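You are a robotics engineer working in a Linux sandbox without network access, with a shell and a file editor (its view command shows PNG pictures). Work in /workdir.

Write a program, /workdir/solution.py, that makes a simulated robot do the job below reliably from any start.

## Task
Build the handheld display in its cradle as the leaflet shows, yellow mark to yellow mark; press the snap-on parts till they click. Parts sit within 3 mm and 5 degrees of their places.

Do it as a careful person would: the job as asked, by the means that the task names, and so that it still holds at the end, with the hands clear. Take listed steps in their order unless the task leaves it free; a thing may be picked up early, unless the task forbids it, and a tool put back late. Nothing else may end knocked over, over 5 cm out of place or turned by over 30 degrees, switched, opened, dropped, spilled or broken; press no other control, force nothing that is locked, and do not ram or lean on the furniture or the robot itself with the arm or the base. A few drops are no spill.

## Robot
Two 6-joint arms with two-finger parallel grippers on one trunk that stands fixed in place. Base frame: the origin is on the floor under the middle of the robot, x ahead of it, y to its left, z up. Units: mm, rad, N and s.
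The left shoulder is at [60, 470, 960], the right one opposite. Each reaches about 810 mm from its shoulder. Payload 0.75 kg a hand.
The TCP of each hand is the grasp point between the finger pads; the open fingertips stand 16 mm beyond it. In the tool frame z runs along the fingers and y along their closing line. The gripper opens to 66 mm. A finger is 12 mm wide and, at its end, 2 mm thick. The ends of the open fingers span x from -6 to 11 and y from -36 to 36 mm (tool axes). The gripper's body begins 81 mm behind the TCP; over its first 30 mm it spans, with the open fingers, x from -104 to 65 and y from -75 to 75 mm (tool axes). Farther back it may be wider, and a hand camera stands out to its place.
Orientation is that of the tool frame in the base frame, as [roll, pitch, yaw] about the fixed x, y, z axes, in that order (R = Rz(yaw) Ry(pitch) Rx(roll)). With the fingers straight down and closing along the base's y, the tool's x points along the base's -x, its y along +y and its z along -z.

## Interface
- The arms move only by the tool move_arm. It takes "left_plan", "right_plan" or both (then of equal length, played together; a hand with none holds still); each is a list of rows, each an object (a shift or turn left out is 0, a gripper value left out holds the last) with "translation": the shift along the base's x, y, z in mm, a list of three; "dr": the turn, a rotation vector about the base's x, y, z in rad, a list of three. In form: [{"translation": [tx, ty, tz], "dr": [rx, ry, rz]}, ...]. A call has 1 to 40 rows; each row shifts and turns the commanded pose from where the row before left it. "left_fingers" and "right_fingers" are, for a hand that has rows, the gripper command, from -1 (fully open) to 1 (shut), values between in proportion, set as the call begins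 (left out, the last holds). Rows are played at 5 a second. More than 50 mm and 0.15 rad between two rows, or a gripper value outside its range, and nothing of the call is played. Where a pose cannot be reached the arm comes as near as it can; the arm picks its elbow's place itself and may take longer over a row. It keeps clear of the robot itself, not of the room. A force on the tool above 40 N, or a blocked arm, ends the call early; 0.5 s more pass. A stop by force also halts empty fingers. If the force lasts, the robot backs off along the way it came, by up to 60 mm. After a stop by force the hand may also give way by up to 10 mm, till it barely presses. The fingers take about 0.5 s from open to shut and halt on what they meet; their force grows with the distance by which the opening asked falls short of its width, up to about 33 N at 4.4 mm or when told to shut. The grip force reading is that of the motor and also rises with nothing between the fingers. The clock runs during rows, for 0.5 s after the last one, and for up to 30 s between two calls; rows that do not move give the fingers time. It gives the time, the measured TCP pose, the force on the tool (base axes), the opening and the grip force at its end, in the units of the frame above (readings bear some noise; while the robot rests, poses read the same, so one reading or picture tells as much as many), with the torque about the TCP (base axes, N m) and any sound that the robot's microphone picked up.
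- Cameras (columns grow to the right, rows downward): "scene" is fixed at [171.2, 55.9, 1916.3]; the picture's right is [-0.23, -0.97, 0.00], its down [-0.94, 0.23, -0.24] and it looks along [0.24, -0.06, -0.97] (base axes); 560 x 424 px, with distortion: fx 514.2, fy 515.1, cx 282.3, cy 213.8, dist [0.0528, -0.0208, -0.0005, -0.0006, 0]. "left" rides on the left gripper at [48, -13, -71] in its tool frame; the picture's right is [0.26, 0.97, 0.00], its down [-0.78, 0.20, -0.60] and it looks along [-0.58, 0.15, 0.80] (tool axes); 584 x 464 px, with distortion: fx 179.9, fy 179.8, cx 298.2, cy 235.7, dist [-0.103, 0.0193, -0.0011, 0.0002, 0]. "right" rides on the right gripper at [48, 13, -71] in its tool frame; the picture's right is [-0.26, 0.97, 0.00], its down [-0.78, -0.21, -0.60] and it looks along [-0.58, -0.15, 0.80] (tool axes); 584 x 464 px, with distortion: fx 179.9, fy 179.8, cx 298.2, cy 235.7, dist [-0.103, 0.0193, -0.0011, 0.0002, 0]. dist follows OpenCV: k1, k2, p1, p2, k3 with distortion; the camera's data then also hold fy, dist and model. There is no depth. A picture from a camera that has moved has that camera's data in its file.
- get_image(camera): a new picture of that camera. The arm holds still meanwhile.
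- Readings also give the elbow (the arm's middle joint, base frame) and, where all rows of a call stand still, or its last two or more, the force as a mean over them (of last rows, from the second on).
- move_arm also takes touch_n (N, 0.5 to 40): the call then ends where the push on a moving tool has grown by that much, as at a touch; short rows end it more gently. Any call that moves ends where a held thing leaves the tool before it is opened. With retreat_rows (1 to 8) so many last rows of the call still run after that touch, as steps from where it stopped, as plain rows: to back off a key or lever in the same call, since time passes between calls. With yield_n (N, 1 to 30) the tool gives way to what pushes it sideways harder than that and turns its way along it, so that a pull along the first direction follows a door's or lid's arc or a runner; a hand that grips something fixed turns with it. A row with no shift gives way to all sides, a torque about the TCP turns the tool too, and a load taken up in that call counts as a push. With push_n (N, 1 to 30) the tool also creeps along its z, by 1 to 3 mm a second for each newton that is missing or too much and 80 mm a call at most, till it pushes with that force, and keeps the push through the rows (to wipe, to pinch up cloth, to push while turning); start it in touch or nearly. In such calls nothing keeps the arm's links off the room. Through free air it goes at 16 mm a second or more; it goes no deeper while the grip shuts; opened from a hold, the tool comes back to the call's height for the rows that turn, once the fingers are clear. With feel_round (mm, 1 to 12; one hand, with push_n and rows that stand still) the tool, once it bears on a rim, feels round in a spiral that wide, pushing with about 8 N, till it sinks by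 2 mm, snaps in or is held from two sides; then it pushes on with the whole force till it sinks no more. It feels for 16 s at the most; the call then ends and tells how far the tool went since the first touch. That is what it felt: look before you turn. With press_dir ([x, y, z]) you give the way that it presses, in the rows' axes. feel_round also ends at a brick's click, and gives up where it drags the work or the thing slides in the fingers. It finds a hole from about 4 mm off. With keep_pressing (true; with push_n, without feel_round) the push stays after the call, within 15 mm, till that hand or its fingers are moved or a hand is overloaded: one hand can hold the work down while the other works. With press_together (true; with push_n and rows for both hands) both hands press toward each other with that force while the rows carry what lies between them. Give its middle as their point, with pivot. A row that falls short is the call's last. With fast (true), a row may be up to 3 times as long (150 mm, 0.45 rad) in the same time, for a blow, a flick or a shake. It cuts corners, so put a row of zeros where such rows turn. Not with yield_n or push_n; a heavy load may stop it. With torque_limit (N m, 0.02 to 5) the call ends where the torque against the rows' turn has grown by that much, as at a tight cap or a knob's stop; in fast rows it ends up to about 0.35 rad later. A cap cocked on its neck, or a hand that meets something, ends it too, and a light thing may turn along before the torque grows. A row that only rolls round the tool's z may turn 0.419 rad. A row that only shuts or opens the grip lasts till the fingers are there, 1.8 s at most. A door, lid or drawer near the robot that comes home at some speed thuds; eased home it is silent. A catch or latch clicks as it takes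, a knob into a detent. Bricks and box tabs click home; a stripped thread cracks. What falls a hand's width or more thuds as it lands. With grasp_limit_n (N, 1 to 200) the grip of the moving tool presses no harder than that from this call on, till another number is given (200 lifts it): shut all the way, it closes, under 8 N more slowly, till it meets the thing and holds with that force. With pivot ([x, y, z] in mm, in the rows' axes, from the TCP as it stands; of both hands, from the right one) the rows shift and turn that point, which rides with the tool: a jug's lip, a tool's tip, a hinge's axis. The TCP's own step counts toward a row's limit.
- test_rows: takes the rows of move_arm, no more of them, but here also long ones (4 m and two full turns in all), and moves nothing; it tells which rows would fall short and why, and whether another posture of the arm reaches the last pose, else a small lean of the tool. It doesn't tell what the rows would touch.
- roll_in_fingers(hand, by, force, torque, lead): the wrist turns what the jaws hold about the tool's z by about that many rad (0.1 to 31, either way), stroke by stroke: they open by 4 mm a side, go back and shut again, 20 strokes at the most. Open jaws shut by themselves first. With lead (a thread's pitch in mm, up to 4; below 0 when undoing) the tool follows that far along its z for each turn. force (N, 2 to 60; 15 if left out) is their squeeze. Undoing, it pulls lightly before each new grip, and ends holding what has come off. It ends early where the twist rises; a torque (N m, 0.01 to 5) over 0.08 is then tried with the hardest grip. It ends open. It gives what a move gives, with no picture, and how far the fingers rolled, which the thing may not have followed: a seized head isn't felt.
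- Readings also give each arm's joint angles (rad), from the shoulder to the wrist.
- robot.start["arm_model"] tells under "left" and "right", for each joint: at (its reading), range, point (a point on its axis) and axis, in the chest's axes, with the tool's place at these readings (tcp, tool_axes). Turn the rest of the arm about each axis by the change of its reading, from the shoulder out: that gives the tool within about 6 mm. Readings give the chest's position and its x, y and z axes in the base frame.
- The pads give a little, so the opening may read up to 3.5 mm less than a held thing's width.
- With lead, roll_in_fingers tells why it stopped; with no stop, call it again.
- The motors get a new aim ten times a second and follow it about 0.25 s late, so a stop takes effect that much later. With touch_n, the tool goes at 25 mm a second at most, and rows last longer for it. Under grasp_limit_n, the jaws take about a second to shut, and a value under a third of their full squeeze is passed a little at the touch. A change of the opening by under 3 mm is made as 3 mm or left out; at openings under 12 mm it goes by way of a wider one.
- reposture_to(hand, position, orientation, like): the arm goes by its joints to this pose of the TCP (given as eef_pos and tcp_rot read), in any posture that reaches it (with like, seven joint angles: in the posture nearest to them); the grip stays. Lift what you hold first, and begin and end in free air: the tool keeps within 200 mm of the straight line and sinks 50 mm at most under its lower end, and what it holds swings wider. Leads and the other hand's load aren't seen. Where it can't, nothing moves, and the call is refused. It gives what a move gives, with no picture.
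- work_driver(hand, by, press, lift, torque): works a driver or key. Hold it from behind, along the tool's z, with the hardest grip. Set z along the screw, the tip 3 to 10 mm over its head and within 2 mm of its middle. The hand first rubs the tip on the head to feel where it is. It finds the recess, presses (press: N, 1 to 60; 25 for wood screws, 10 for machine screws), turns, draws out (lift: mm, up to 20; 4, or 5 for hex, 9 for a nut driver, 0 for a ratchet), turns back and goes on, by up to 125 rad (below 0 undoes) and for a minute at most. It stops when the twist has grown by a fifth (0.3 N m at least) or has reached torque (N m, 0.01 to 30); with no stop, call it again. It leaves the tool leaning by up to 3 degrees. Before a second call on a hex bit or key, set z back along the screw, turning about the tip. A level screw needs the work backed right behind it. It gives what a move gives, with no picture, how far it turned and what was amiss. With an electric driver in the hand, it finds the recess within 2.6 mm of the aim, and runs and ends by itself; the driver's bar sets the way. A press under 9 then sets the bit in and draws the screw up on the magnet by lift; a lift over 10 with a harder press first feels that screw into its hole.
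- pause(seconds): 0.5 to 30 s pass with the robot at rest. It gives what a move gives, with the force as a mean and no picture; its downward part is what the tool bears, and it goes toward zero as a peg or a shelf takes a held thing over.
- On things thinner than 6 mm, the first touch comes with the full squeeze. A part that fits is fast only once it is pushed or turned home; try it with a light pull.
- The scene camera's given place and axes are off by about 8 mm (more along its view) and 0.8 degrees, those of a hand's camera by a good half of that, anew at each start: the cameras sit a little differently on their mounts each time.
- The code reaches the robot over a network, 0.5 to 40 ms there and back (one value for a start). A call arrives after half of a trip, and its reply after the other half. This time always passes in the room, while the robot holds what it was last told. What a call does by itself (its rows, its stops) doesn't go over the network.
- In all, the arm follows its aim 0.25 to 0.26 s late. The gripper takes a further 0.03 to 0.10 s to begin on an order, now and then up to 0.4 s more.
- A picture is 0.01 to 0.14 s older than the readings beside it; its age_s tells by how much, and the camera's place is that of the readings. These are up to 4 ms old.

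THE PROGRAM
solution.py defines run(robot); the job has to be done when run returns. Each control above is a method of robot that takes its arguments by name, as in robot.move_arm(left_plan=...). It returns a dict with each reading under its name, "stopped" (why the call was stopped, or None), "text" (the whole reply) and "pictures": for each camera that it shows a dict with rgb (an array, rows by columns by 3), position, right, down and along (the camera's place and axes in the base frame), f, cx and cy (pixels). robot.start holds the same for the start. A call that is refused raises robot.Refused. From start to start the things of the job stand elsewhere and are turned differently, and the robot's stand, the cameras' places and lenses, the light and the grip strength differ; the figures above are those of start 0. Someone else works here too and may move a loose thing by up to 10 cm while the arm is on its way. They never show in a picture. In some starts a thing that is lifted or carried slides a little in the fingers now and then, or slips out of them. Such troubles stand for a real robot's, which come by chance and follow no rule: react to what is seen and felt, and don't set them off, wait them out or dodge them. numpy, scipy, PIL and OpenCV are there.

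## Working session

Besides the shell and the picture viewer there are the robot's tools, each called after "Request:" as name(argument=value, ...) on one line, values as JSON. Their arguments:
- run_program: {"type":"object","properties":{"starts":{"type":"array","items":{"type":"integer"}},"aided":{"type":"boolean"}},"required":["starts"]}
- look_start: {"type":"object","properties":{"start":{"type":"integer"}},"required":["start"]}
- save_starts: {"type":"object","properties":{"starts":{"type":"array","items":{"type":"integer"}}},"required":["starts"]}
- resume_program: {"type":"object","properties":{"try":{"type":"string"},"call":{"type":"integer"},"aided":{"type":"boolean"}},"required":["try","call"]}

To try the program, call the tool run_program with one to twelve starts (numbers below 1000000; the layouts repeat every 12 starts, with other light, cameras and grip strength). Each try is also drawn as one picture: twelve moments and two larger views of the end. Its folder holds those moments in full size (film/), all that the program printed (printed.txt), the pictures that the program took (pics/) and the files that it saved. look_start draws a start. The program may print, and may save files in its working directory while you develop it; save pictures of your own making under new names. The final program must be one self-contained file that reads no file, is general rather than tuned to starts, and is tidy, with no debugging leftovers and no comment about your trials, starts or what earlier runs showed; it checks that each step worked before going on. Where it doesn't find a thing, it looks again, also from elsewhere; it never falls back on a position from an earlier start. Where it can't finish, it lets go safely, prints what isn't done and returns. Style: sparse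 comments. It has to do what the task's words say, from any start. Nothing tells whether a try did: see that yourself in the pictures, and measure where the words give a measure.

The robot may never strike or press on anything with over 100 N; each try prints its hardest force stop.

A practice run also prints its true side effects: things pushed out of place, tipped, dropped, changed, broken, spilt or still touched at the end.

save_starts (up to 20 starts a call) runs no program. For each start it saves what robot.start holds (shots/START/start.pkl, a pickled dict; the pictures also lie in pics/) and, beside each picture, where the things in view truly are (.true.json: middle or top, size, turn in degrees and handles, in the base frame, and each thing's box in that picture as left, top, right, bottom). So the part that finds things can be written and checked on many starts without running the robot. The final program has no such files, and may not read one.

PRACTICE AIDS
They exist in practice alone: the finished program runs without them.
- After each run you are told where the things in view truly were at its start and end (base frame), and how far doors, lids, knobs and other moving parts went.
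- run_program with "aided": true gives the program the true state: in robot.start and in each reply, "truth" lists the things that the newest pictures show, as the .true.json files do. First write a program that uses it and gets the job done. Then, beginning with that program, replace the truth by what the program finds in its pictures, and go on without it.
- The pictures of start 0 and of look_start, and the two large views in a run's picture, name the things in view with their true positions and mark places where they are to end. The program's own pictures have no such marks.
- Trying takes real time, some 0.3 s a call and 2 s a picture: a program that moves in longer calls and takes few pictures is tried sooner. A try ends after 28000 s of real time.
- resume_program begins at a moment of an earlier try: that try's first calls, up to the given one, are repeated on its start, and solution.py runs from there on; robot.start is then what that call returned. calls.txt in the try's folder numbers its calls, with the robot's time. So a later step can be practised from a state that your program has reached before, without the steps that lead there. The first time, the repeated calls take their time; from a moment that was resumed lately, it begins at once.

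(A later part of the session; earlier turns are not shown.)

```bash
cd /workdir && cat src/h_job.py
```

```text
# ---------------------------------------------------------------- the job

# base, seat: the part it is put on, and where.  grip: how far behind the part's middle and how high the fingers end.
# mouth, leave, short: heights over the seat where it may first touch, where it is let go, and what it may lack of that.
# spread: the opening on letting go.  tilt: how much lower one corner goes in.
# press: for a snap-on part, the opening of the fingers that press it and the height of the face they press on.
Step = namedtuple("Step", "kind base seat width grip squeeze mouth leave short spread tilt press", defaults=(0, None))
STEPS = [
    Step("shell", "cradle", (0, 0, 10), 57.7, (0, 5), 25, 10.5, 0, 2.5, 66),
    Step("speaker", "shell", (30.2, 0, 3.9), 27.7, (1, 5), 20, 3, 0, 1.5, 35),
    Step("battery", "shell", (-20, 0, 4.7), 33.5, (2, 4), 20, 2, 0, 1.3, 39),
    *(Step("spacer", "shell", (*post, 3.8), 12, (1, 7.5), 20, 20.2, 7, 8, 20) for post in POSTS),
    Step("board", "shell", (0, 0, 16.8), 46, (0, -2), 20, 7.2, 1, 2.5, 56),
    Step("frame", "board", (-20, 0, 1.6), 46, (22, 6.5), 16, 4.8, 1.4, 2, 58, press=(0, 5.8)),
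    Step("light guide", "frame", (0, 0, 5.8), 40, (1, -0.7), 7, 6.2, 0, 3, 58, 3.5),
    Step("diffuser", "frame", (0, 0, 8.8), 40, (1, -2), 4, 3.2, 0, 2, 58, -3.2),
    Step("screen", "frame", (0, 0, 9.8), 40, (1, -1.5), 6, 2.2, 0, 1.5, 58, 3),
    Step("bezel", "frame", (0, 0, 8), 50.4, (1, 0.5), 12, 4, 1, 2, 60, press=(41, 5)),
    Step("cover", "shell", (0, 0, 13.5), 58, (0, 8), 25, 12, 0.5, 3, 66, press=(44, 22)),
    *(Step(kind, "board", (27, y, 20), 12.8, (1, 5), 20, 4.6, 0, 2.8, 19, press=(0, 12))
      for kind, y in (("red cap", 16), ("yellow cap", 0), ("green cap", -16))),
    Step("knob", "board", (54, 0, 20), 21.5, (1, 7), 20, 8.8, 0, 5, 28, press=(0, 16))]

TIP = np.array([-2.3, 0, 16.5])
BODY = [(-104, y, z) for y in range(-75, 76, 10) for z in (-81, -111)]
CARRY = 836
# places of a hand: x, y on its own side, z, heading inwards and lean in degrees
PARK = (380, 520, 930, 90, 0)
SURVEY = [(480, 110, 885, 90, 8), (480, 240, 885, 90, 0), (480, 360, 885, 90, 0), (480, 480, 885, 90, 0)]
FARTHER = [(600, 420, 900, 30, 20), (580, 220, 900, 30, 25), (330, 60, 900, 90, 0), (300, 330, 900, 90, 0)]
ROUND_CRADLE = [(490, 40, 850, 90, 20), (470, 60, 840, 135, 20), (450, 30, 840, 60, 30), (430, 40, 850, 20, 25),
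                (500, 0, 835, 90, 28)]


def station(arm, place):
    x, y, z, heading, lean = place
    return pose((x, arm.sign * y, z), leaning(-arm.sign * heading * DEG, lean * DEG))


def raised(T, height):
    return shifted(T, (0, 0, height))


def bearing(arm, point):
    return np.arctan2(*(point[:2] - arm.points[1, :2])[::-1])


def grip_pose(step, heading, lean):
    """The hand's pose in the frame of the part that it grips."""
    back, height = step.grip
    return flat(0, 0, height, heading) @ pose((-back, 0, 0), leaning(0, lean)) @ pose(-TIP)


def wide(step):
    return min(step.width + 14, 66)


def spread(thing, sideways, upward, tilt, turn):
    return np.array([sideways, sideways, upward, tilt, tilt, turn if thing.period else 1e-4])


class Job(Scene):
    def __init__(self, robot):
        super().__init__(robot)
        self.built = {}

    # ---- finding things

    def calibrate(self, arm):
        """Learns the arm's errors from the cradle as seen from several sides."""
        seen = 0
        for place in ROUND_CRADLE * 2:
            arm.move(station(arm, place))
            view = arm.look()
            if not seen:
                self.fit_fingers(arm, view)
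                view.T = arm.camera()
                mark, T, _ = max(self.candidates(arm, view, "cradle"), key=lambda one: one[0], default=(0, 0, 0))
                say("cradle mark", mark)
                if mark < 0.08:
                    continue
                if "cradle" not in self.built:
                    self.built["cradle"] = self.add("cradle", T)
                    self.loosen(self.built["cradle"], np.array([30, 30, 0, 0, 0, 0.1]))
                cradle, level = self.built["cradle"], [0, 1, 5]
                H = self.belief.rows((cradle.slot, np.eye(6)), (arm.slot, arm.sensitivity(cradle.T, False)))
                self.belief.update(H[level], untwist(inv(cradle.T) @ T)[level], np.diag([5, 5, 0.05]) ** 2)
            seen += self.measure(arm, view, cradle)
            if seen < 3:
                self.belief.loosen(arm.slot, np.r_[0.15 * arm.DOUBT[:20], np.zeros(12)])
            if seen == len(ROUND_CRADLE):
                break
        if seen < 3:
            raise Trouble("the cradle is not to be seen")

    def survey(self, arm):
        found = []
        for place in SURVEY:
            arm.move(station(arm, place))
            view = arm.look()
            self.fit_fingers(arm, view)
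            self.measure(arm, view, self.built["cradle"])
            view.T = arm.camera()
            for kind in sorted({step.kind for step in STEPS}):
                found += [(*one, kind) for one in self.candidates(arm, view, kind)]
        return found

    @staticmethod
    def clearance(point, things):
        return min((norm(np.maximum(np.abs(apply(inv(t.T), point)[:2]) - t.shape.high[:2], 0)) for t in things),
                   default=np.inf)

    def vacant(self, kind, T, things):
        """Whether a part of this kind could lie at `T` without sharing its place with one of `things`."""
        return abs(T[1, 3]) < 620 and self.clearance(T[:3, 3], things) > 0.7 * min(SHAPES[kind].high[:2])

    def assign(self, found):
        """Takes the surest sightings first; no two things share a place."""
        wanted, blueness = [step.kind for step in STEPS], {}
        for mark, T, view, kind in sorted(found, key=lambda one: -one[0]):
            if mark > 0.15 and kind in wanted and self.vacant(kind, T, self.things):
                wanted.remove(kind)
                thing = self.add(kind, T)
                self.loosen(thing, spread(thing, 3, 0, 0, 0.02))
                say(kind, T[:3, 3], round(yaw_of(T) / DEG), round(mark, 2))
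                if kind in ("diffuser", "light guide"):
                    seen, _, on, _ = colours(view, thing.shape, T, view.fingers)
                    blueness[thing] = np.median(tint(seen[on]) @ (-1, 0, 1))
        if len(blueness) == 2:
            for thing, kind in zip(sorted(blueness, key=blueness.get), ("diffuser", "light guide")):
                thing.become(kind)

    def surface(self, points, without=None):
        """The height of whatever is known to lie under each point."""
        eye = np.r_[np.mean(points, 0)[:2], 20000]
        rays = (points - eye) / norm(points - eye)[:, None]
        return eye[2] + cast(self.bodies(without), eye, rays)[0] * rays[:, 2]

    def lookout(self, point, back):
        """An arm and a pose from which its camera sees `point` from above, or from `back` mm behind."""
        for arm, lean in product(sorted(self.arms, key=lambda arm: -arm.sign * point[1]), (30, 15, 0)):
            heading = bearing(arm, point) - arm.sign * 25 * DEG
            T = flat(*point[:2], max(point[2] + 75, CARRY + 10), heading) @ pose((-back, 0, 0), leaning(0, lean * DEG))
            if arm.solve(T) is not None:
                return [(arm, T)]
        return []

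    def sight(self, arm, goal, step, thing):
        """The surest sighting of the thing from `goal`, on whatever and whichever way up it lies."""
        self.make_way(arm)
        self.travel(arm, goal)
        arm.set_opening(66)
        view, found = arm.look(), [(0, None, None, None)]
        loose = [t for t in self.things if t is not thing and not t.rests_on(self.built["cradle"])]
        for kind in sorted({step.kind, "tipped " + step.kind} & SHAPES.keys()):
            for foot in (None, BENCH_Z + 3, self.seat(step)[2, 3] + 3):
                for mark, T, _ in self.candidates(arm, view, kind, foot):
                    inside = self.clearance(T[:3, 3], [self.built["cradle"]]) < 1
                    under = self.surface(T[None, :3, 3], thing)[0]
                    if self.vacant(kind, T, loose) and under < T[2, 3] + 8 and (inside or T[2, 3] < 758):
                        found.append((mark, T, kind, foot))
        say("  sight", [(round(float(m), 2), T[:3, 3], k) for m, T, k, _ in sorted(found[1:], key=lambda f: -f[0])[:4]])
        return max(found, key=lambda one: one[0])

    def find(self, step, thing):
        """Looks for a thing that is not where it was: first near by, then all over the bench."""
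        last = np.r_[thing.pose()[:2, 3], BENCH_Z]
        self.reset(thing, flat(*last[:2], 0), np.zeros(6))
        arms = sorted(self.arms, key=lambda arm: -arm.sign * last[1])
        spots = [*self.lookout(last, 45), *self.lookout(last, -45),
                 *((arm, station(arm, place)) for arm in arms for place in SURVEY + FARTHER)]
        for arm, goal in spots:
            mark, T, kind, foot = self.sight(arm, goal, step, thing)
            for arm, goal in self.lookout(T[:3, 3], 35) if mark > 0.2 else ():
                mark, T, kind, foot = self.sight(arm, goal, step, thing)
                if mark > 0.3:
                    thing.become(kind)
                    self.reset(thing, T, spread(thing, 2, 0.4, 0.003, 1 / thing.shape.high[0]))
                    if foot is not None or step.kind in SMALL:
                        thing.ground = thing.ground if foot is None else []
                        self.loosen(thing, spread(thing, 1, 4, 0.06 * (step.kind not in SMALL), 0))
                    return
        raise Trouble("the %s is nowhere to be seen" % step.kind)

    # ---- planning

    def headroom(self, hand, opening, without):
        """The least height of the fingers and the gripper's body over what lies under or close beside them."""
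        pts = np.vstack([BODY, *(f.pts[f.pts[:, 2] > -25] + (0, side * opening / 2, 0) for side, f in zip(SIDES, FINGERS))])
        pts = (apply(hand, pts)[:, None] + np.array([(*p, 0) for p in rect(3, 3)])).reshape(-1, 3)
        return (pts[:, 2] - self.surface(pts, without)).min()

    def headings(self, arm, step, thing, T, lean, opening):
        """For each heading in which the part can be held at `T`: its cost, and the roll of the wrist."""
        ways = {}
        for heading in (0, 180) if thing.period else range(0, 360, 15):
            inwards = -arm.sign * wrap(yaw_of(T) + heading * DEG - bearing(arm, T[:3, 3])) / DEG
            hand = T @ grip_pose(step, heading * DEG, lean * DEG)
            q = arm.solve(hand, 5) if -100 < inwards < 120 else None
            if q is not None and arm.solve(raised(hand, 60), 5) is not None:
                ways[heading] = (abs(inwards - 30) / 40 + 0.7 * (inwards < 8)
                                 + 2 * max(0, 3 - max(self.headroom(hand, opening, thing), -3)), q[5])
        return ways

    def plan(self, step, thing):
        """The arm, the lean, and the headings in the part's frame for taking it and for setting it down."""
        options = []
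        # At a lean of 30 degrees the camera looks straight down on the fingertips.
        for lean, arm in product(sorted(range(9, 43, 3), key=lambda lean: abs(lean - 31)), self.arms):
            cost = abs(lean - 31) / 4
            if any(option[0] < cost + 1 for option in options) or arm.sign * thing.T[1, 3] < -150:
                continue
            takes = self.headings(arm, step, thing, thing.T, lean, wide(step))
            puts = self.headings(arm, step, thing, self.entry(arm, step)[0], lean, step.spread) if takes else {}
            options += [(takes[a][0] + puts[b][0] + cost + 0.3 * abs(takes[a][1] - puts[b][1]), arm, lean * DEG, a * DEG, b * DEG)
                        for a, b in product(takes, puts) if a == b or thing.period <= np.pi]
        return min(options, key=lambda option: option[0])[1:] if options else None

    def seat(self, step):
        return self.built[step.base].T @ pose(step.seat)

    def entry(self, arm, step):
        """The pose in which the part is set down, its lowest point, and the way in which it then slides.

        A sheet has too little room to go in flat. It goes in with one corner low and slides till that corner
        meets the pocket's, in a direction for which only the waist has to turn.
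        """
        seat, size = raised(self.seat(step), step.leave), SHAPES[step.kind].high
        if not step.tilt:
            return seat, np.zeros(3), np.zeros(3)
        way = np.cross(seat[:3, 3] - arm.points[1], (0, 0, np.sign(step.tilt)))
        x, y = np.sign(way @ seat[:3, :2])
        turn = rotation(np.array([-y / size[1], x / size[0], 0]) * abs(step.tilt) / 2)
        corner = size * (x, y, 0)
        return seat @ pose(corner - (1.8 * x, 1.8 * y, 0), turn) @ pose(-corner), corner, way / norm(way)

    def free_spot(self, thing):
        """A place on the bench before the cradle, as far as may be from other things."""
        spots = [apply(self.built["cradle"].T, (x, -70 - thing.shape.high[1] - 25, 0)) for x in (0, -30, 30)]
        others = [t for t in self.things if t is not thing]
        return max(spots, key=lambda spot: min(self.clearance(spot, others), 40))

    # ---- moving and looking

    def travel(self, arm, goal):
        """Up, across, and down on to `goal`."""
        start = arm.hand()
        far = norm(gap(start, goal)[:2]) > 25
        level = max(CARRY if far else 0, goal[2, 3] + 10)
        if start[2, 3] < level - 4:
            self.rise(arm, level)
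        if far:
            over = raised(goal, level - goal[2, 3])
            arm.move(over if arm.solve(over) is not None else goal)
        arm.move(goal, pace=8)

    @staticmethod
    def rise(arm, level=CARRY):
        if arm.hand()[2, 3] < level - 4:
            arm.move(raised(arm.hand(), level - arm.hand()[2, 3]), pace=10)

    def make_way(self, arm):
        for other in self.arms:
            if other is not arm and abs(other.hand()[1, 3]) < 500:
                self.park(other)

    def park(self, arm):
        self.rise(arm)
        arm.move(station(arm, PARK))

    def inspect(self, arm, thing=None, least=0.4):
        """Takes a picture, and measures in it the work in the cradle and the thing. Returns whether that was seen."""
        view = arm.look()
        marks = [self.built[kind] for kind in ("cradle", "shell", "board", "frame", "cover") if kind in self.built]
        near = norm(gap(arm.hand(), marks[0].T)[:2]) < 150
        for mark in marks if near else ():
            if mark is not thing:
                self.measure(arm, view, mark, self.slack(mark), 0.35)
        return thing is not None and self.measure(arm, view, thing, self.slack(thing), least)

    @staticmethod
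    def slack(thing):
        if thing.holder:
            return np.array([2.5, 0.1, 2.5, 0.02, 0.08, 0.02 * bool(thing.period)])
        return spread(thing, 1, 0.1, 0, 0.02) * (0 if thing.kind == "cradle" else 0.5 if thing.parent else 4)

    def jostle(self):
        """Whatever lies loose in the cradle may have slid within its guides."""
        for kind, play in (("shell", 0.4), ("board", 0.25), ("frame", 0.05)):
            if kind in self.built:
                self.loosen(self.built[kind], play * np.array([1, 0.8, 0, 0, 0, 0.5 / self.built[kind].shape.high[0]]))

    @staticmethod
    def lower(arm, point, target, mouth=0, leeway=1.0):
        """Comes down in short steps till `point` of the hand is at `target`; lines up before it passes `mouth`.

        Returns the height that is left if something is in the way.
        """
        free, waits, owed, wanted = [arm.force[2]], 0, 0, np.inf
        for _ in range(30):
            miss = apply(arm.hand(), point) - target
            height, pressing = miss[2], arm.force[2] - np.median(free)
            owed = 0.8 * owed + max(height - wanted, -owed)
            say("   nudge", miss, "F", arm.force)
            if height < 0.4 or pressing > 3.5 or owed > 6.5:
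                break
            drop = min(height, 2.8)
            if height > mouth + 1:
                free.append(arm.force[2])
            if mouth + 0.3 < height < mouth + 3.5 and norm(miss[:2]) > leeway and waits < 4:
                drop, waits = max(0.3, (height - mouth - 1) / 2), waits + 1
            wanted = height - drop
            arm.nudge(point, target + (0, 0, wanted))
        return height

    # ---- handling

    @staticmethod
    def holds(arm, step):
        return -4 < arm.opening - step.width < 2.5

    def check_hold(self, arm, step):
        if not self.holds(arm, step):
            raise Lost("the %s is not in the fingers" % step.kind)

    def take(self, arm, step, thing, heading, lean):
        grip, clear = grip_pose(step, heading, lean), max(thing.shape.face - step.grip[1], 0)
        self.make_way(arm)
        above = raised(thing.T @ grip, clear + 35)
        behind = shifted(above, -40 * np.r_[above[:2, 0] / norm(above[:2, 0]), 0])
        self.travel(arm, behind if not thing.parent and arm.solve(behind) is not None else above)
        arm.set_opening(wide(step))
        if not (self.inspect(arm, thing) or thing.parent):
            raise Lost("the %s is not where it was" % step.kind)
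        if not thing.parent:
            arm.move(raised(thing.T @ grip, clear + 25), pace=12)
        arm.move(raised(thing.T @ grip, clear + 10), pace=8)
        # From straight above, the knob is hardly darker than its holder.
        if not (self.inspect(arm, thing) or thing.parent or step.kind == "knob"):
            raise Lost("the %s is not where it was" % step.kind)
        if self.lower(arm, TIP, apply(thing.T @ grip, TIP)) > max(clear - 1.5, 4):
            raise Lost("the fingers do not get down beside the %s" % step.kind)
        arm.set_opening(0, rows=10, grasp_limit_n=step.squeeze)
        say("  gripped", arm.opening, arm.reply[arm.side + "_grip_force"], arm.force)
        self.check_hold(arm, step)
        T = inv(arm.hand()) @ thing.T @ flat(0, 0, 0, gap(thing.T @ grip, arm.hand())[5])
        T[1, 3] = 0
        thing.ground = []
        self.reset(thing, T, spread(thing, 0.7, 0.5, 0.015, 0.015) * [1, 0.2, 1, 1, 1, 1], holder=arm)
        self.rise(arm)
        self.check_hold(arm, step)

    def set_down(self, arm, step, thing, axes):
        """Leaves the held thing on the bench, the hand's axes being as given."""
        goal = pose((0, 0, 0), axes) @ thing.T
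        lowest = min(apply(goal, thing.shape.corners)[:, 2].min(), apply(pose((0, 0, 0), axes), FINGERS[0].pts)[:, 2].min())
        hand = pose(self.free_spot(thing) - (*goal[:2, 3], lowest), axes)
        self.travel(arm, raised(hand, 14))
        self.lower(arm, TIP, apply(hand, TIP))
        arm.set_opening(wide(step), rows=5)
        self.reset(thing, thing.pose(), spread(thing, 2, 1, 0.02, 0.03))
        self.rise(arm)

    def slide(self, arm, step, thing, corner, way):
        seat = self.seat(step)
        for _ in range(4):
            lack = ((corner - apply(inv(seat) @ thing.pose(), corner)) * np.sign(corner))[:2].max() + 0.8
            say("   slide", apply(inv(seat) @ thing.pose(), corner) - corner, "F", arm.force)
            if lack < 0.3:
                break
            arm.shift(way * min(1.4 * lack + 0.5, 3))
        return apply(inv(seat) @ thing.pose(), corner)[2]

    def feel(self, arm, step, thing):
        """Feels round for the pin or the ring that a round part goes on. Returns the height that is then left."""
        arm.bear(20 if step.press else 5, feel_round=3)
        height = thing.pose()[2, 3] - self.seat(step)[2, 3] - step.leave
        say("  felt", thing.pose()[:3, 3] - self.seat(step)[:3, 3])
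        if height < -3:
            arm.move(raised(arm.hand(), -height), pace=4)
        return height

    def put(self, arm, step, thing, turn):
        def goal(height):
            return raised(self.entry(arm, step)[0] @ flat(0, 0, 0, turn) @ inv(thing.T), height)

        def report(word):
            say("  " + word, untwist(inv(self.seat(step) @ flat(0, 0, 0, turn)) @ thing.pose()) * [1, 1, 1, 1e3, 1e3, 1e3])

        snaps = arm.snaps
        for attempt in range(3):
            beside = apply(self.built["cradle"].T, (0, -85, 0))[:2]
            self.travel(arm, pose((*beside, max(CARRY, goal(25)[2, 3])), goal(0)[:3, :3]))
            self.check_hold(arm, step)
            self.belief.loosen(thing.slot, 0.3 * self.slack(thing) * (attempt > 0))
            self.inspect(arm, thing)
            for height in (30, 10):
                self.travel(arm, goal(step.mouth + height))
                self.check_hold(arm, step)
                self.inspect(arm, thing, 0.6)
            report("hover")
            T, corner, way = self.entry(arm, step)
            beyond = 2 if step.tilt else 0
            left = self.lower(arm, apply(thing.T, corner), apply(T, corner) - (0, 0, beyond), step.mouth - step.leave + beyond,
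                              1.0 if step.tilt else 0.6)
            if step.tilt:
                left = self.slide(arm, step, thing, corner, way)
            elif not thing.period and arm.snaps == snaps and left < step.mouth + 4 and (step.press or left > step.short):
                left = self.feel(arm, step, thing)
            self.jostle()
            report("down")
            if left < step.short or arm.snaps > snaps:
                break
        else:
            raise Trouble("the %s does not go in" % step.kind)
        self.check_hold(arm, step)
        arm.set_opening(step.spread, rows=5)

    def settle(self, step, thing, loose):
        """From now on the thing is taken to lie in its seat."""
        self.jostle()
        self.reset(thing, self.seat(step), spread(thing, 0.8, 1.2, 0.004, 0.02) * (1 if loose else 0.4), self.built[step.base])

    def overlook(self, arm, step, thing):
        """Looks straight down on a part in its seat, with the fingers out of the way. Returns how far off it lies."""
        self.rise(arm)
        arm.set_opening(66)
        over = shifted(arm.hand(), (thing.T[:3, 3] - arm.camera()[:3, 3]) * [1, 1, 0])
        if arm.solve(over) is not None:
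            arm.move(over)
        seen = self.inspect(arm, thing, 0.33)
        off = untwist(inv(self.seat(step)) @ thing.T)
        say("  left", seen, off * [1, 1, 1, 1e3, 1e3, 1e3])
        return np.abs(off[:2]).max() + abs(off[5]) * thing.shape.high[0] * bool(thing.period) if seen else np.inf

    def touch(self, arm, thing, opening, face, heading, lean):
        """Rests the fingertips on the middle of the thing."""
        hand = thing.T @ flat(0, 0, face, heading) @ pose((0, 0, 0), leaning(0, lean)) @ pose(-TIP)
        self.rise(arm, hand[2, 3] + 22)
        arm.set_opening(opening, rows=6, grasp_limit_n=20)
        self.travel(arm, raised(hand, 12))
        self.lower(arm, TIP, apply(hand, TIP) - (0, 0, 6), 8, 0.8)
        say("  touch", apply(inv(thing.T) @ arm.hand(), TIP) - (0, 0, face))

    def rub(self, arm, thing, heading, lean):
        """Circles lightly on a sheet with the fingertips, so that an edge left on the rim slips in."""
        self.touch(arm, thing, 0, thing.shape.face, heading, lean)
        angle = np.arange(37) * np.pi / 6
        path = np.minimum(5, 1.6 * np.minimum(angle, angle[::-1]))[:, None] * np.c_[np.cos(angle), np.sin(angle), 0 * angle]
        arm.bear(3, np.diff(path, axis=0))
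        say("  rubbed", apply(inv(thing.T) @ arm.hand(), TIP) - (0, 0, thing.shape.face), arm.force)

    def place(self, step, thing):
        """One go at taking a part, seating it, and checking that it sits."""
        plan = self.plan(step, thing)
        if plan is None:
            raise Trouble("no grip on the %s is within reach" % step.kind)
        arm, lean, taking, putting = plan
        say(step.kind, arm.side, np.array([lean, taking, putting]) / DEG)
        if thing.period <= np.pi:
            turn = taking - putting * bool(thing.period)
            thing.T, taking = thing.T @ flat(0, 0, 0, turn), taking - turn
        self.take(arm, step, thing, taking, lean)
        snaps = arm.snaps
        self.put(arm, step, thing, putting - taking)
        self.settle(step, thing, arm.snaps == snaps)
        if step.tilt:
            self.rub(arm, thing, putting, lean)
            self.settle(step, thing, False)
        off = self.overlook(arm, step, thing)
        for _ in range(2):
            if step.press and arm.snaps == snaps:
                self.touch(arm, thing, *step.press, putting, lean)
                arm.press(TIP)
                self.settle(step, thing, arm.snaps == snaps)
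                off = self.overlook(arm, step, thing)
        if step.press and arm.snaps == snaps:
            raise Trouble("the %s does not click" % step.kind)
        if not step.press and off > 2.2 and not (step.tilt and off == np.inf):
            raise (Lost if off == np.inf else Trouble)("the %s does not sit right" % step.kind)
        self.built[step.kind] = thing

    def hole_ahead(self, thing):
        """Whether the end of a tipped part that shows its hole is the one towards +x."""
        for side, arm, lean in product(SIDES, self.arms, (10, 25)):
            heading = yaw_of(thing.T) + np.pi * (side > 0)
            goal = flat(*thing.T[:2, 3], thing.T[2, 3] + 70, heading) @ pose((-140, 0, 0), leaning(0, lean * DEG))
            if arm.solve(raised(goal, 40)) is not None and arm.solve(goal) is not None and self.headroom(goal, 66, thing) > 12:
                self.make_way(arm)
                self.travel(arm, goal)
                arm.set_opening(66)
                view = arm.look()
                if self.measure(arm, view, thing, self.slack(thing)):
                    face = [apply(thing.T, [(side * thing.shape.high[0], y, z + thing.shape.high[1]) for y, z in disc(size)])
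                            for size in (1.5, 1.3 * thing.shape.high[1])]
                    middle, rim = (np.median(lookup(view.rgb, view.project(pts)).sum(1)) for pts in face)
                    say("  end", side, middle, rim, view.project(face[0][0]))
                    if not ALLENDS: return (middle < 0.85 * rim) == (side > 0)
        return False

    def stand_up(self, step, thing):
        """Rolls a part that lies on its side back on to its foot, or first turns it so that this can be done."""
        step, alike = step._replace(grip=(3, 2.5)), step.kind == "spacer"
        if not alike and self.hole_ahead(thing):
            thing.T = thing.T @ flat(0, 0, 0, np.pi)
        ways = [(cost + abs(lean - 36) / 6 + 5 * (heading == 0 and not alike), arm, lean * DEG, heading * DEG)
                for arm, lean in product(self.arms, (24, 30, 36))
                for heading, (cost, _) in self.headings(arm, step, thing, thing.T, lean, wide(step)).items()]
        if not ways:
            raise Trouble("no grip on the %s is within reach" % thing.kind)
        _, arm, lean, heading = min(ways, key=lambda way: way[0])
        say("stand up", arm.side, lean / DEG, heading / DEG)
        self.take(arm, step, thing, heading, lean)
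        outward = bearing(arm, self.free_spot(thing))
        if heading or alike:
            self.set_down(arm, step, thing, leaning(outward + np.pi, -42 * DEG))
        else:
            self.set_down(arm, step, thing, leaning(outward - arm.sign * 55 * DEG, lean))

    def recover(self, step, thing):
        """Lays down what is still held and draws the hands back."""
        arm = thing.holder
        if arm and self.holds(arm, step):
            turns = [rotation((0, 0, a * DEG)) @ thing.T[:3, :3].T for a in range(0, 360, 15)]
            self.set_down(arm, step, thing, min(turns, key=lambda axes: norm(axes - arm.hand()[:3, :3]).sum()))
        for arm in self.arms:
            if arm.opening > 2 and arm.reply[arm.side + "_grip_force"] > 2:
                arm.set_opening(arm.opening + 10, rows=5)
            self.rise(arm)

    def install(self, step):
        thing = next((t for t in self.things if t.kind == step.kind and not t.parent), None)
        lost = thing is None
        thing = thing or self.add(step.kind, flat(*self.seat(step)[:2, 3], 0))
        for _ in range(7):
            if lost:
                self.find(step, thing)
            try:
                if thing.kind == step.kind:
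                    return self.place(step, thing)
                self.stand_up(step, thing)
                lost = True
            except Trouble as trouble:
                print(trouble)
                say("TROUBLE", trouble)
                lost = isinstance(trouble, Lost)
                try:
                    self.recover(step, thing)
                except Lost:
                    lost = True
        raise Trouble("the %s could not be fitted" % step.kind)

    def prepare(self):
        found = []
        for arm in self.arms:
            arm.take_control(arm.solve(station(arm, PARK)))
        for arm in self.arms:
            self.fit_fingers(arm, arm.look())
            self.calibrate(arm)
            found += self.survey(arm)
            arm.move(station(arm, PARK))
        self.assign(found)
```

```bash
cd /workdir && cat src/a_head.py src/b_solids.py src/c_parts.py
```

```text
"""Assembles the handheld display in its cradle, guided by the two hand cameras."""
from collections import namedtuple
from copy import copy
from itertools import product

import cv2
import numpy as np
from numpy.lib.stride_tricks import sliding_window_view
from scipy.linalg import block_diag
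from scipy.ndimage import gaussian_filter1d
from scipy.spatial import ConvexHull
from scipy.spatial.transform import Rotation

cv2.setNumThreads(1)
DEG = np.pi / 180
LEVER = np.array([1, 1, 1, 150, 150, 150])


# ---------------------------------------------------------------- poses (4 x 4, mm)

def pose(p=(0, 0, 0), rot=None):
    T = np.eye(4)
    T[:3, 3] = p
    if rot is not None:
        T[:3, :3] = rot
    return T


def rotation(v):
    return cv2.Rodrigues(np.asarray(v, float))[0]


def twist(d):
    return pose(d[:3], rotation(d[3:]))


def untwist(T):
    return np.r_[T[:3, 3], Rotation.from_matrix(T[:3, :3]).as_rotvec()]


def gap(A, B):
    """The shift and the turn from A to B, in the base's axes."""
    return np.r_[B[:3, 3] - A[:3, 3], Rotation.from_matrix(B[:3, :3] @ A[:3, :3].T).as_rotvec()]


def inv(T):
    return pose(-T[:3, :3].T @ T[:3, 3], T[:3, :3].T)


def apply(T, pts):
    return np.asarray(pts, float) @ T[:3, :3].T + T[:3, 3]


def flat(x, y, z, yaw=0.0):
    return pose((x, y, z), rotation((0, 0, yaw)))


def leaning(heading, lean):
    """Tool axes with the camera's side towards `heading` and the fingers leaning that way by `lean`."""
    return rotation((0, 0, heading)) @ rotation((0, np.pi - lean, 0)) @ rotation((0, 0, np.pi))


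def yaw_of(T):
    return np.arctan2(T[1, 0] - T[0, 1], T[0, 0] + T[1, 1])


def tilt_of(T):
    return np.arccos(np.clip(T[2, 2], -1, 1))


def shifted(T, d):
    return pose(T[:3, 3] + d, T[:3, :3])


def wrap(a, period=2 * np.pi):
    return (a + period / 2) % period - period / 2


def norm(v):
    return np.linalg.norm(v, axis=-1)


def adjoint(T):
    """Carries a twist from the frame T to the frame that T is given in."""
    R, (x, y, z) = T[:3, :3], T[:3, 3]
    return np.block([[R, np.array([[0, -z, y], [z, 0, -x], [-y, x, 0]]) @ R], [np.zeros((3, 3)), R]])


def root(covariance):
    values, vectors = np.linalg.eigh(covariance)
    return vectors * np.sqrt(np.maximum(values, 0))


# ---------------------------------------------------------------- solid models

class Solid:
    """A convex body, less the convex bodies in `cuts`. A vague one looks too different in each light to go by."""

    def __init__(self, pts, colour=None, cuts=(), edges=True, vague=False):
        self.pts, self.cuts, self.has_edges, self.vague = np.asarray(pts, float), cuts, edges and not vague, vague
        self.colour = None if colour is None else np.asarray(colour, float)
        hull = ConvexHull(self.pts)
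        eq = hull.equations
        face = (np.abs((eq[:, None] - eq[None]) * [1, 1, 1, 0.02]).max(2) < 2e-3).argmax(1)
        self.planes = eq[np.unique(face)]
        self.centre = (self.pts.min(0) + self.pts.max(0)) / 2
        self.radius = norm(self.pts - self.centre).max()
        self.edges = sorted((*sorted(np.delete(tri, k)), eq[i, :3].tolist(), eq[j, :3].tolist())
                            for i, tri in enumerate(hull.simplices) for k, j in enumerate(hull.neighbors[i])
                            if face[i] < face[j])

    def span(self, origin, rays):
        """Where each ray enters and leaves, and the faces there."""
        slope = rays @ self.planes[:, :3].T
        slope[slope == 0] = 1e-12
        t = -(self.planes[:, :3] @ origin + self.planes[:, 3]) / slope
        near, far = np.where(slope < 0, t, -np.inf), np.where(slope > 0, t, np.inf)
        i, j, k = near.argmax(1), far.argmin(1), np.arange(len(rays))
        return near[k, i], far[k, j], self.planes[i, :3], self.planes[j, :3]

    def hit(self, origin, rays):
        t, leave, normal, _ = self.span(origin, rays)
        colour = np.tile(self.colour, (len(rays), 1))
        spans = [cut.span(origin, rays) for cut in self.cuts]
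        for _ in range(min(len(spans), 2)):
            for cut, (t0, t1, _, n1) in zip(self.cuts, spans):
                inside = (t0 <= t + 1e-6) & (t1 > t)
                t[inside], normal[inside] = t1[inside], -n1[inside]
                colour[inside] = self.colour if cut.colour is None else cut.colour
        return np.where((t < leave) & (t > 0), t, np.inf), normal, colour


class Shape:
    """Solids in one frame, with points along their edges. The first solid is the main one."""

    def __init__(self, solids, step=2.5, glossy=False):
        self.solids, self.face, self.glossy, self.light, rows = solids, solids[0].pts[:, 2].max(), glossy, 1.0, []
        for body in [b for s in solids for b in (s, *s.cuts) if b.has_edges]:
            for i, j, n0, n1 in body.edges:
                a, d = body.pts[i], body.pts[j] - body.pts[i]
                count = max(1, int(norm(d) / step + 0.37))
                rows += [[*(a + d * (k + 0.5) / count), *(d / count), *n0, *n1] for k in range(count)]
        rows = np.array(rows).reshape(-1, 4, 3)
        self.pts, self.along, self.n0, self.n1 = rows.transpose(1, 0, 2)
        self.sharp = (self.n0 * self.n1).sum(1) < 0.8
        self.corners = np.vstack([s.pts for s in solids])
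        self.low, self.high = self.corners.min(0), self.corners.max(0)


def loft(*layers):
    return [(x, y, z) for outline, z in layers for x, y in outline]


def rect(length, width, x=0.0, y=0.0, corner=0.0):
    a, b = length / 2, width / 2
    if not corner:
        return [(x + sx * a, y + sy * b) for sx in (-1, 1) for sy in (-1, 1)]
    return [(x + sx * (a - corner + corner * np.cos(t)), y + sy * (b - corner + corner * np.sin(t)))
            for sx in (-1, 1) for sy in (-1, 1) for t in np.linspace(0, np.pi / 2, 4)]


def disc(diameter, x=0.0, y=0.0):
    n = 12 if diameter < 10 else 20 if diameter < 25 else 32
    r = diameter / 2 / np.cos(0.8 * np.pi / n)
    return [(x + r * np.cos(t), y + r * np.sin(t)) for t in np.arange(n) * 2 * np.pi / n]


def slab(outline, z0, z1, *looks, **options):
    return Solid(loft((outline, z0), (outline, z1)), *looks, **options)


def cast(scene, origin, rays):
    """Depth, shaded colour and index in `scene` (-1: the bench, -2: something vague) along unit rays."""
    depth = np.where(rays[:, 2] < -1e-3, (BENCH_Z - origin[2]) / np.minimum(rays[:, 2], -1e-3), 1e6)
    colour, owner = np.tile(np.array(BENCH, float), (len(rays), 1)), np.full(len(rays), -1)
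    for index, (shape, T) in enumerate(scene):
        o, local = apply(inv(T), origin), rays @ T[:3, :3]
        for solid in shape.solids:
            v = solid.centre - o
            reach = v @ v - solid.radius ** 2
            near = np.flatnonzero(local @ v > np.sqrt(reach)) if reach > 0 else np.arange(len(rays))
            if len(near):
                t, normal, albedo = solid.hit(o, local[near])
                first = t < depth[near]
                k = near[first]
                depth[k], owner[k] = t[first], -2 if solid.vague else index
                colour[k] = shape.light * albedo[first] * (0.6 + 0.4 * np.maximum(normal[first] @ T[2, :3], 0))[:, None]
    return depth, colour, owner


# ---------------------------------------------------------------- the parts (x towards the yellow end, foot at z = 0)

BENCH_Z = 740.0
BENCH, FOAM, PINK = (45, 135, 125), (68, 68, 73), (240, 170, 190)
WHITE, YELLOW, RED, BLACK = (245, 245, 240), (238, 212, 70), (228, 85, 82), (15, 15, 15)
SIDES = (-1, 1)
POSTS = [(60 * i, 15 * j) for i in SIDES for j in SIDES]


def guide(length, width, x, y, z0, z1, z2, vague=False):
    """A white bar with a roof."""
    ridge = rect(length, 0.2, x, y) if length > width else rect(0.2, width, x, y)
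    return Solid(loft((rect(length, width, x, y), z0), (rect(length, width, x, y), z1), (ridge, z2)), WHITE, vague=vague)


def cradle_shape():
    return Shape([slab(rect(196.2, 103.3), 0, 8.5, (205, 212, 215)), slab(rect(10, 40, 91.2), 8.5, 8.7, (240, 228, 110)),
                  *(guide(7, 43.5, 79.6 * i, 0, 8.5, 13.9, 18.9, True) for i in SIDES),
                  *(guide(27, 7, 57 * i, 33.15 * j, 8.5, 13.9, 18.9, True) for i in SIDES for j in SIDES),
                  *(slab(disc(3.6, 90.5 * i, 44.3 * j), 8.5, 8.8, (70, 72, 75)) for i in SIDES for j in SIDES)])


def shell_shape():
    grey, dark = (95, 100, 108), (60, 64, 70)
    return Shape([
        slab(rect(150, 57.7, corner=4), 0.5, 12.8, grey, [slab(rect(144.4, 52, corner=1.5), 3.7, 12.81, edges=False)]),
        slab(disc(35, 30.2), 3.7, 6.5, (125, 130, 138), [slab(disc(29.4, 30.2), 3.69, 6.51, dark)]),
        slab(rect(6.2, 24.3, 2.2), 3.7, 4.5, RED), slab(rect(3, 24, 74), 8, 14.4, YELLOW),
        *(slab(disc(4.7, *p), 3.7, 21.5, (125, 100, 25)) for p in POSTS),
        *(Solid(loft((disc(4.7, *p), 21.5), (disc(2.4, *p), 24)), (200, 160, 60)) for p in POSTS),
        *(slab(rect(1.7, 44.5, 71.5 * i), 3.7, 15.2, dark, edges=False) for i in SIDES),
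        *(slab(rect(23.7, 1.7, 58 * i, 25.1 * j), 3.7, 15.2, dark, edges=False) for i in SIDES for j in SIDES)])


def board_shape():
    steel = (185, 190, 190)
    keys = [body for y in (-16, 0, 16) for body in (
        slab(rect(8, 8, 27, y), 1.6, 7.5, steel), slab(disc(6.6, 27, y), 7.5, 19.7, (45, 45, 48)),
        slab(disc(4.5, 27, y), 19.7, 24.4, WHITE))]
    return Shape([
        slab(rect(137, 46), 0, 1.6, (58, 140, 85), [slab(disc(5.6, *p), -0.01, 1.61) for p in POSTS]),
        *(guide(2.7, 16, x, 0, 1.6, 4, 6.2) for x in (-50.3, 10.3)),
        *(guide(12, 2.7, x, 17.5 * j, 1.6, 4, 6.2) for x in (-40, 0) for j in SIDES),
        slab(rect(14, 14, -30), 1.6, 1.7, (75, 75, 80)), *keys, slab(rect(14, 12, 54), 1.6, 9.3, steel),
        slab(disc(8.5, 54), 9.3, 19.2, (110, 140, 130)), slab(disc(4.4, 54), 19.2, 28.6, (150, 160, 160))])


def frame_shape():
    notches = [slab(rect(21.4, 6.72, 0, 19.65 * j), 3.19, 12.01) for j in SIDES]
    return Shape([slab(rect(68, 46), 3.2, 12, WHITE, [slab(rect(59.2, 41.2), 5.8, 12.01, WHITE, edges=False), *notches]),
                  slab(rect(56, 31), 0, 3.2, WHITE)])


def bezel_shape():
    return Shape([slab(rect(72.4, 50.4), 4, 5, (135, 150, 155), [slab(rect(54, 35), 3.99, 5.01)]),
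                  slab(rect(72.4, 50.4), 0, 4, (80, 85, 90), [slab(rect(70, 48), -0.01, 4.01)])])


def cover_shape():
    holes = [disc(11.6, 54), rect(54, 35, -20), *(disc(9.6, 27, y) for y in (-16, 0, 16))]
    return Shape([slab(rect(150, 58), 0, 22, (242, 180, 90), [
        *(slab(hole, 19.9, 22.01) for hole in holes), slab(rect(145, 53), -0.01, 20, (90, 60, 30), edges=False)])])


def finger_shape(side):
    def across(x, z):
        return [(x, side * (-0.1 + (16 - z) * 0.0918), z), (x, side * (1.94 + (16 - z) * 0.405), z)]

    wedge = [p for x, z in ((4.3, 16), (-5.4, 16), (16.1, -40), (14, -50), (-28.2, -50)) for p in across(x, z)]
    knuckle = [(x, side * y, z) for x, z in disc(18.3, 14.6, -49.8) for y in (6.5, 24.9 - (z + 49.8) / 10)]
    heel = [(x, side * y, z) for y in (5.5, 25)
            for x, z in ((-27.5, -47), (-29.6, -54.5), (-27, -57), (-21, -58.8), (15, -58.8), (15, -47))]
    stem = [(x, side * y, z) for x in (-22, 14) for y in (6.7, 26) for z in (-55, -85)]
    return Shape([Solid(np.add(pts, (3.1, 0, 0.5)), BLACK, edges=sharp)
                  for pts, sharp in ((wedge, True), (knuckle, True), (heel, False), (stem, False))], 1.5)


def cap_shape(colour):
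    return Shape([slab(disc(12.8), 0, 12, colour)], 1.5)


def tipped(shape):
    """A round part on its side, with its foot towards -x."""
    T = pose((-shape.high[2] / 2, 0, shape.high[0]), rotation((0, np.pi / 2, 0)))
    return Shape([Solid(apply(T, solid.pts), solid.colour) for solid in shape.solids], 1.5)


SHAPES = {
    "cradle": cradle_shape(),
    "shell": shell_shape(),
    "speaker": Shape([slab(disc(28), 0, 9.9, (190, 200, 200)), slab(disc(24.3), 9.9, 10, (72, 75, 78))]),
    "battery": Shape([slab(rect(44, 33.5, -2.8), 0, 9.8, (90, 145, 230)), slab(rect(5.6, 33.5, 22), 0, 9.8, RED)]),
    "spacer": Shape([slab(disc(12), 0, 13, WHITE, [slab(disc(5.5), -0.01, 13.01, (110, 110, 110))])], 1.5),
    "board": board_shape(),
    "frame": frame_shape(),
    "light guide": Shape([slab(rect(58, 40), 0, 3, (190, 230, 245))]),
    "diffuser": Shape([slab(rect(58, 40), 0, 1, WHITE)]),
    "screen": Shape([slab(rect(58, 40), 0, 2, (38, 42, 46)), slab(rect(4.2, 28.4, -26.9), 2, 2.2, (215, 160, 50))],
                    glossy=True),
    "bezel": bezel_shape(),
    "cover": cover_shape(),
    "red cap": cap_shape(RED),
    "yellow cap": cap_shape(YELLOW),
    "green cap": cap_shape((80, 185, 110)),
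    "knob": Shape([slab(disc(21.5), 0, 15.9, (35, 37, 42)), slab(disc(21.4), 15.9, 16, (70, 70, 75))], 1.5),
}
SMALL = ("spacer", "red cap", "yellow cap", "green cap", "knob")
SHAPES.update({"tipped " + kind: tipped(SHAPES[kind]) for kind in SMALL})
FINGERS = [finger_shape(side) for side in SIDES]


def rest(pedestal=None, height=0):
    """What lies right under a part that waits on a foam holder."""
    solids = [slab(rect(190, 120) if pedestal else rect(60, 60), -height - 5, -height, FOAM, edges=False)]
    if pedestal:
        solids.append(slab(rect(*pedestal), -height, 4 if height < 12 else 0, PINK))
    return [(Shape([*solids, slab(rect(1, 1), -height - 3, -height - 2, FOAM)]), np.eye(4))]


# for each part: the height of its foot while it waits, what it waits on, and the turn after which it looks alike
WAITING = {
    "cradle": (740, [], 2 * np.pi), "shell": (740, [], 2 * np.pi), "cover": (740, [], 2 * np.pi),
    "battery": (740, [], 2 * np.pi), "speaker": (740, [], 0),
    "board": (757, rest((120, 34), 12), 2 * np.pi), "frame": (757, rest((56, 34), 12), np.pi),
    "light guide": (757, rest((46, 28), 12), np.pi), "diffuser": (757, rest((46, 28), 12), np.pi),
    "screen": (757, rest((46, 28), 12), 2 * np.pi), "bezel": (753, rest((60, 38), 8), np.pi),
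    **{kind: (746, rest(), 0) for kind in SMALL}, **{"tipped " + kind: (746, rest(), np.pi) for kind in SMALL}}
```

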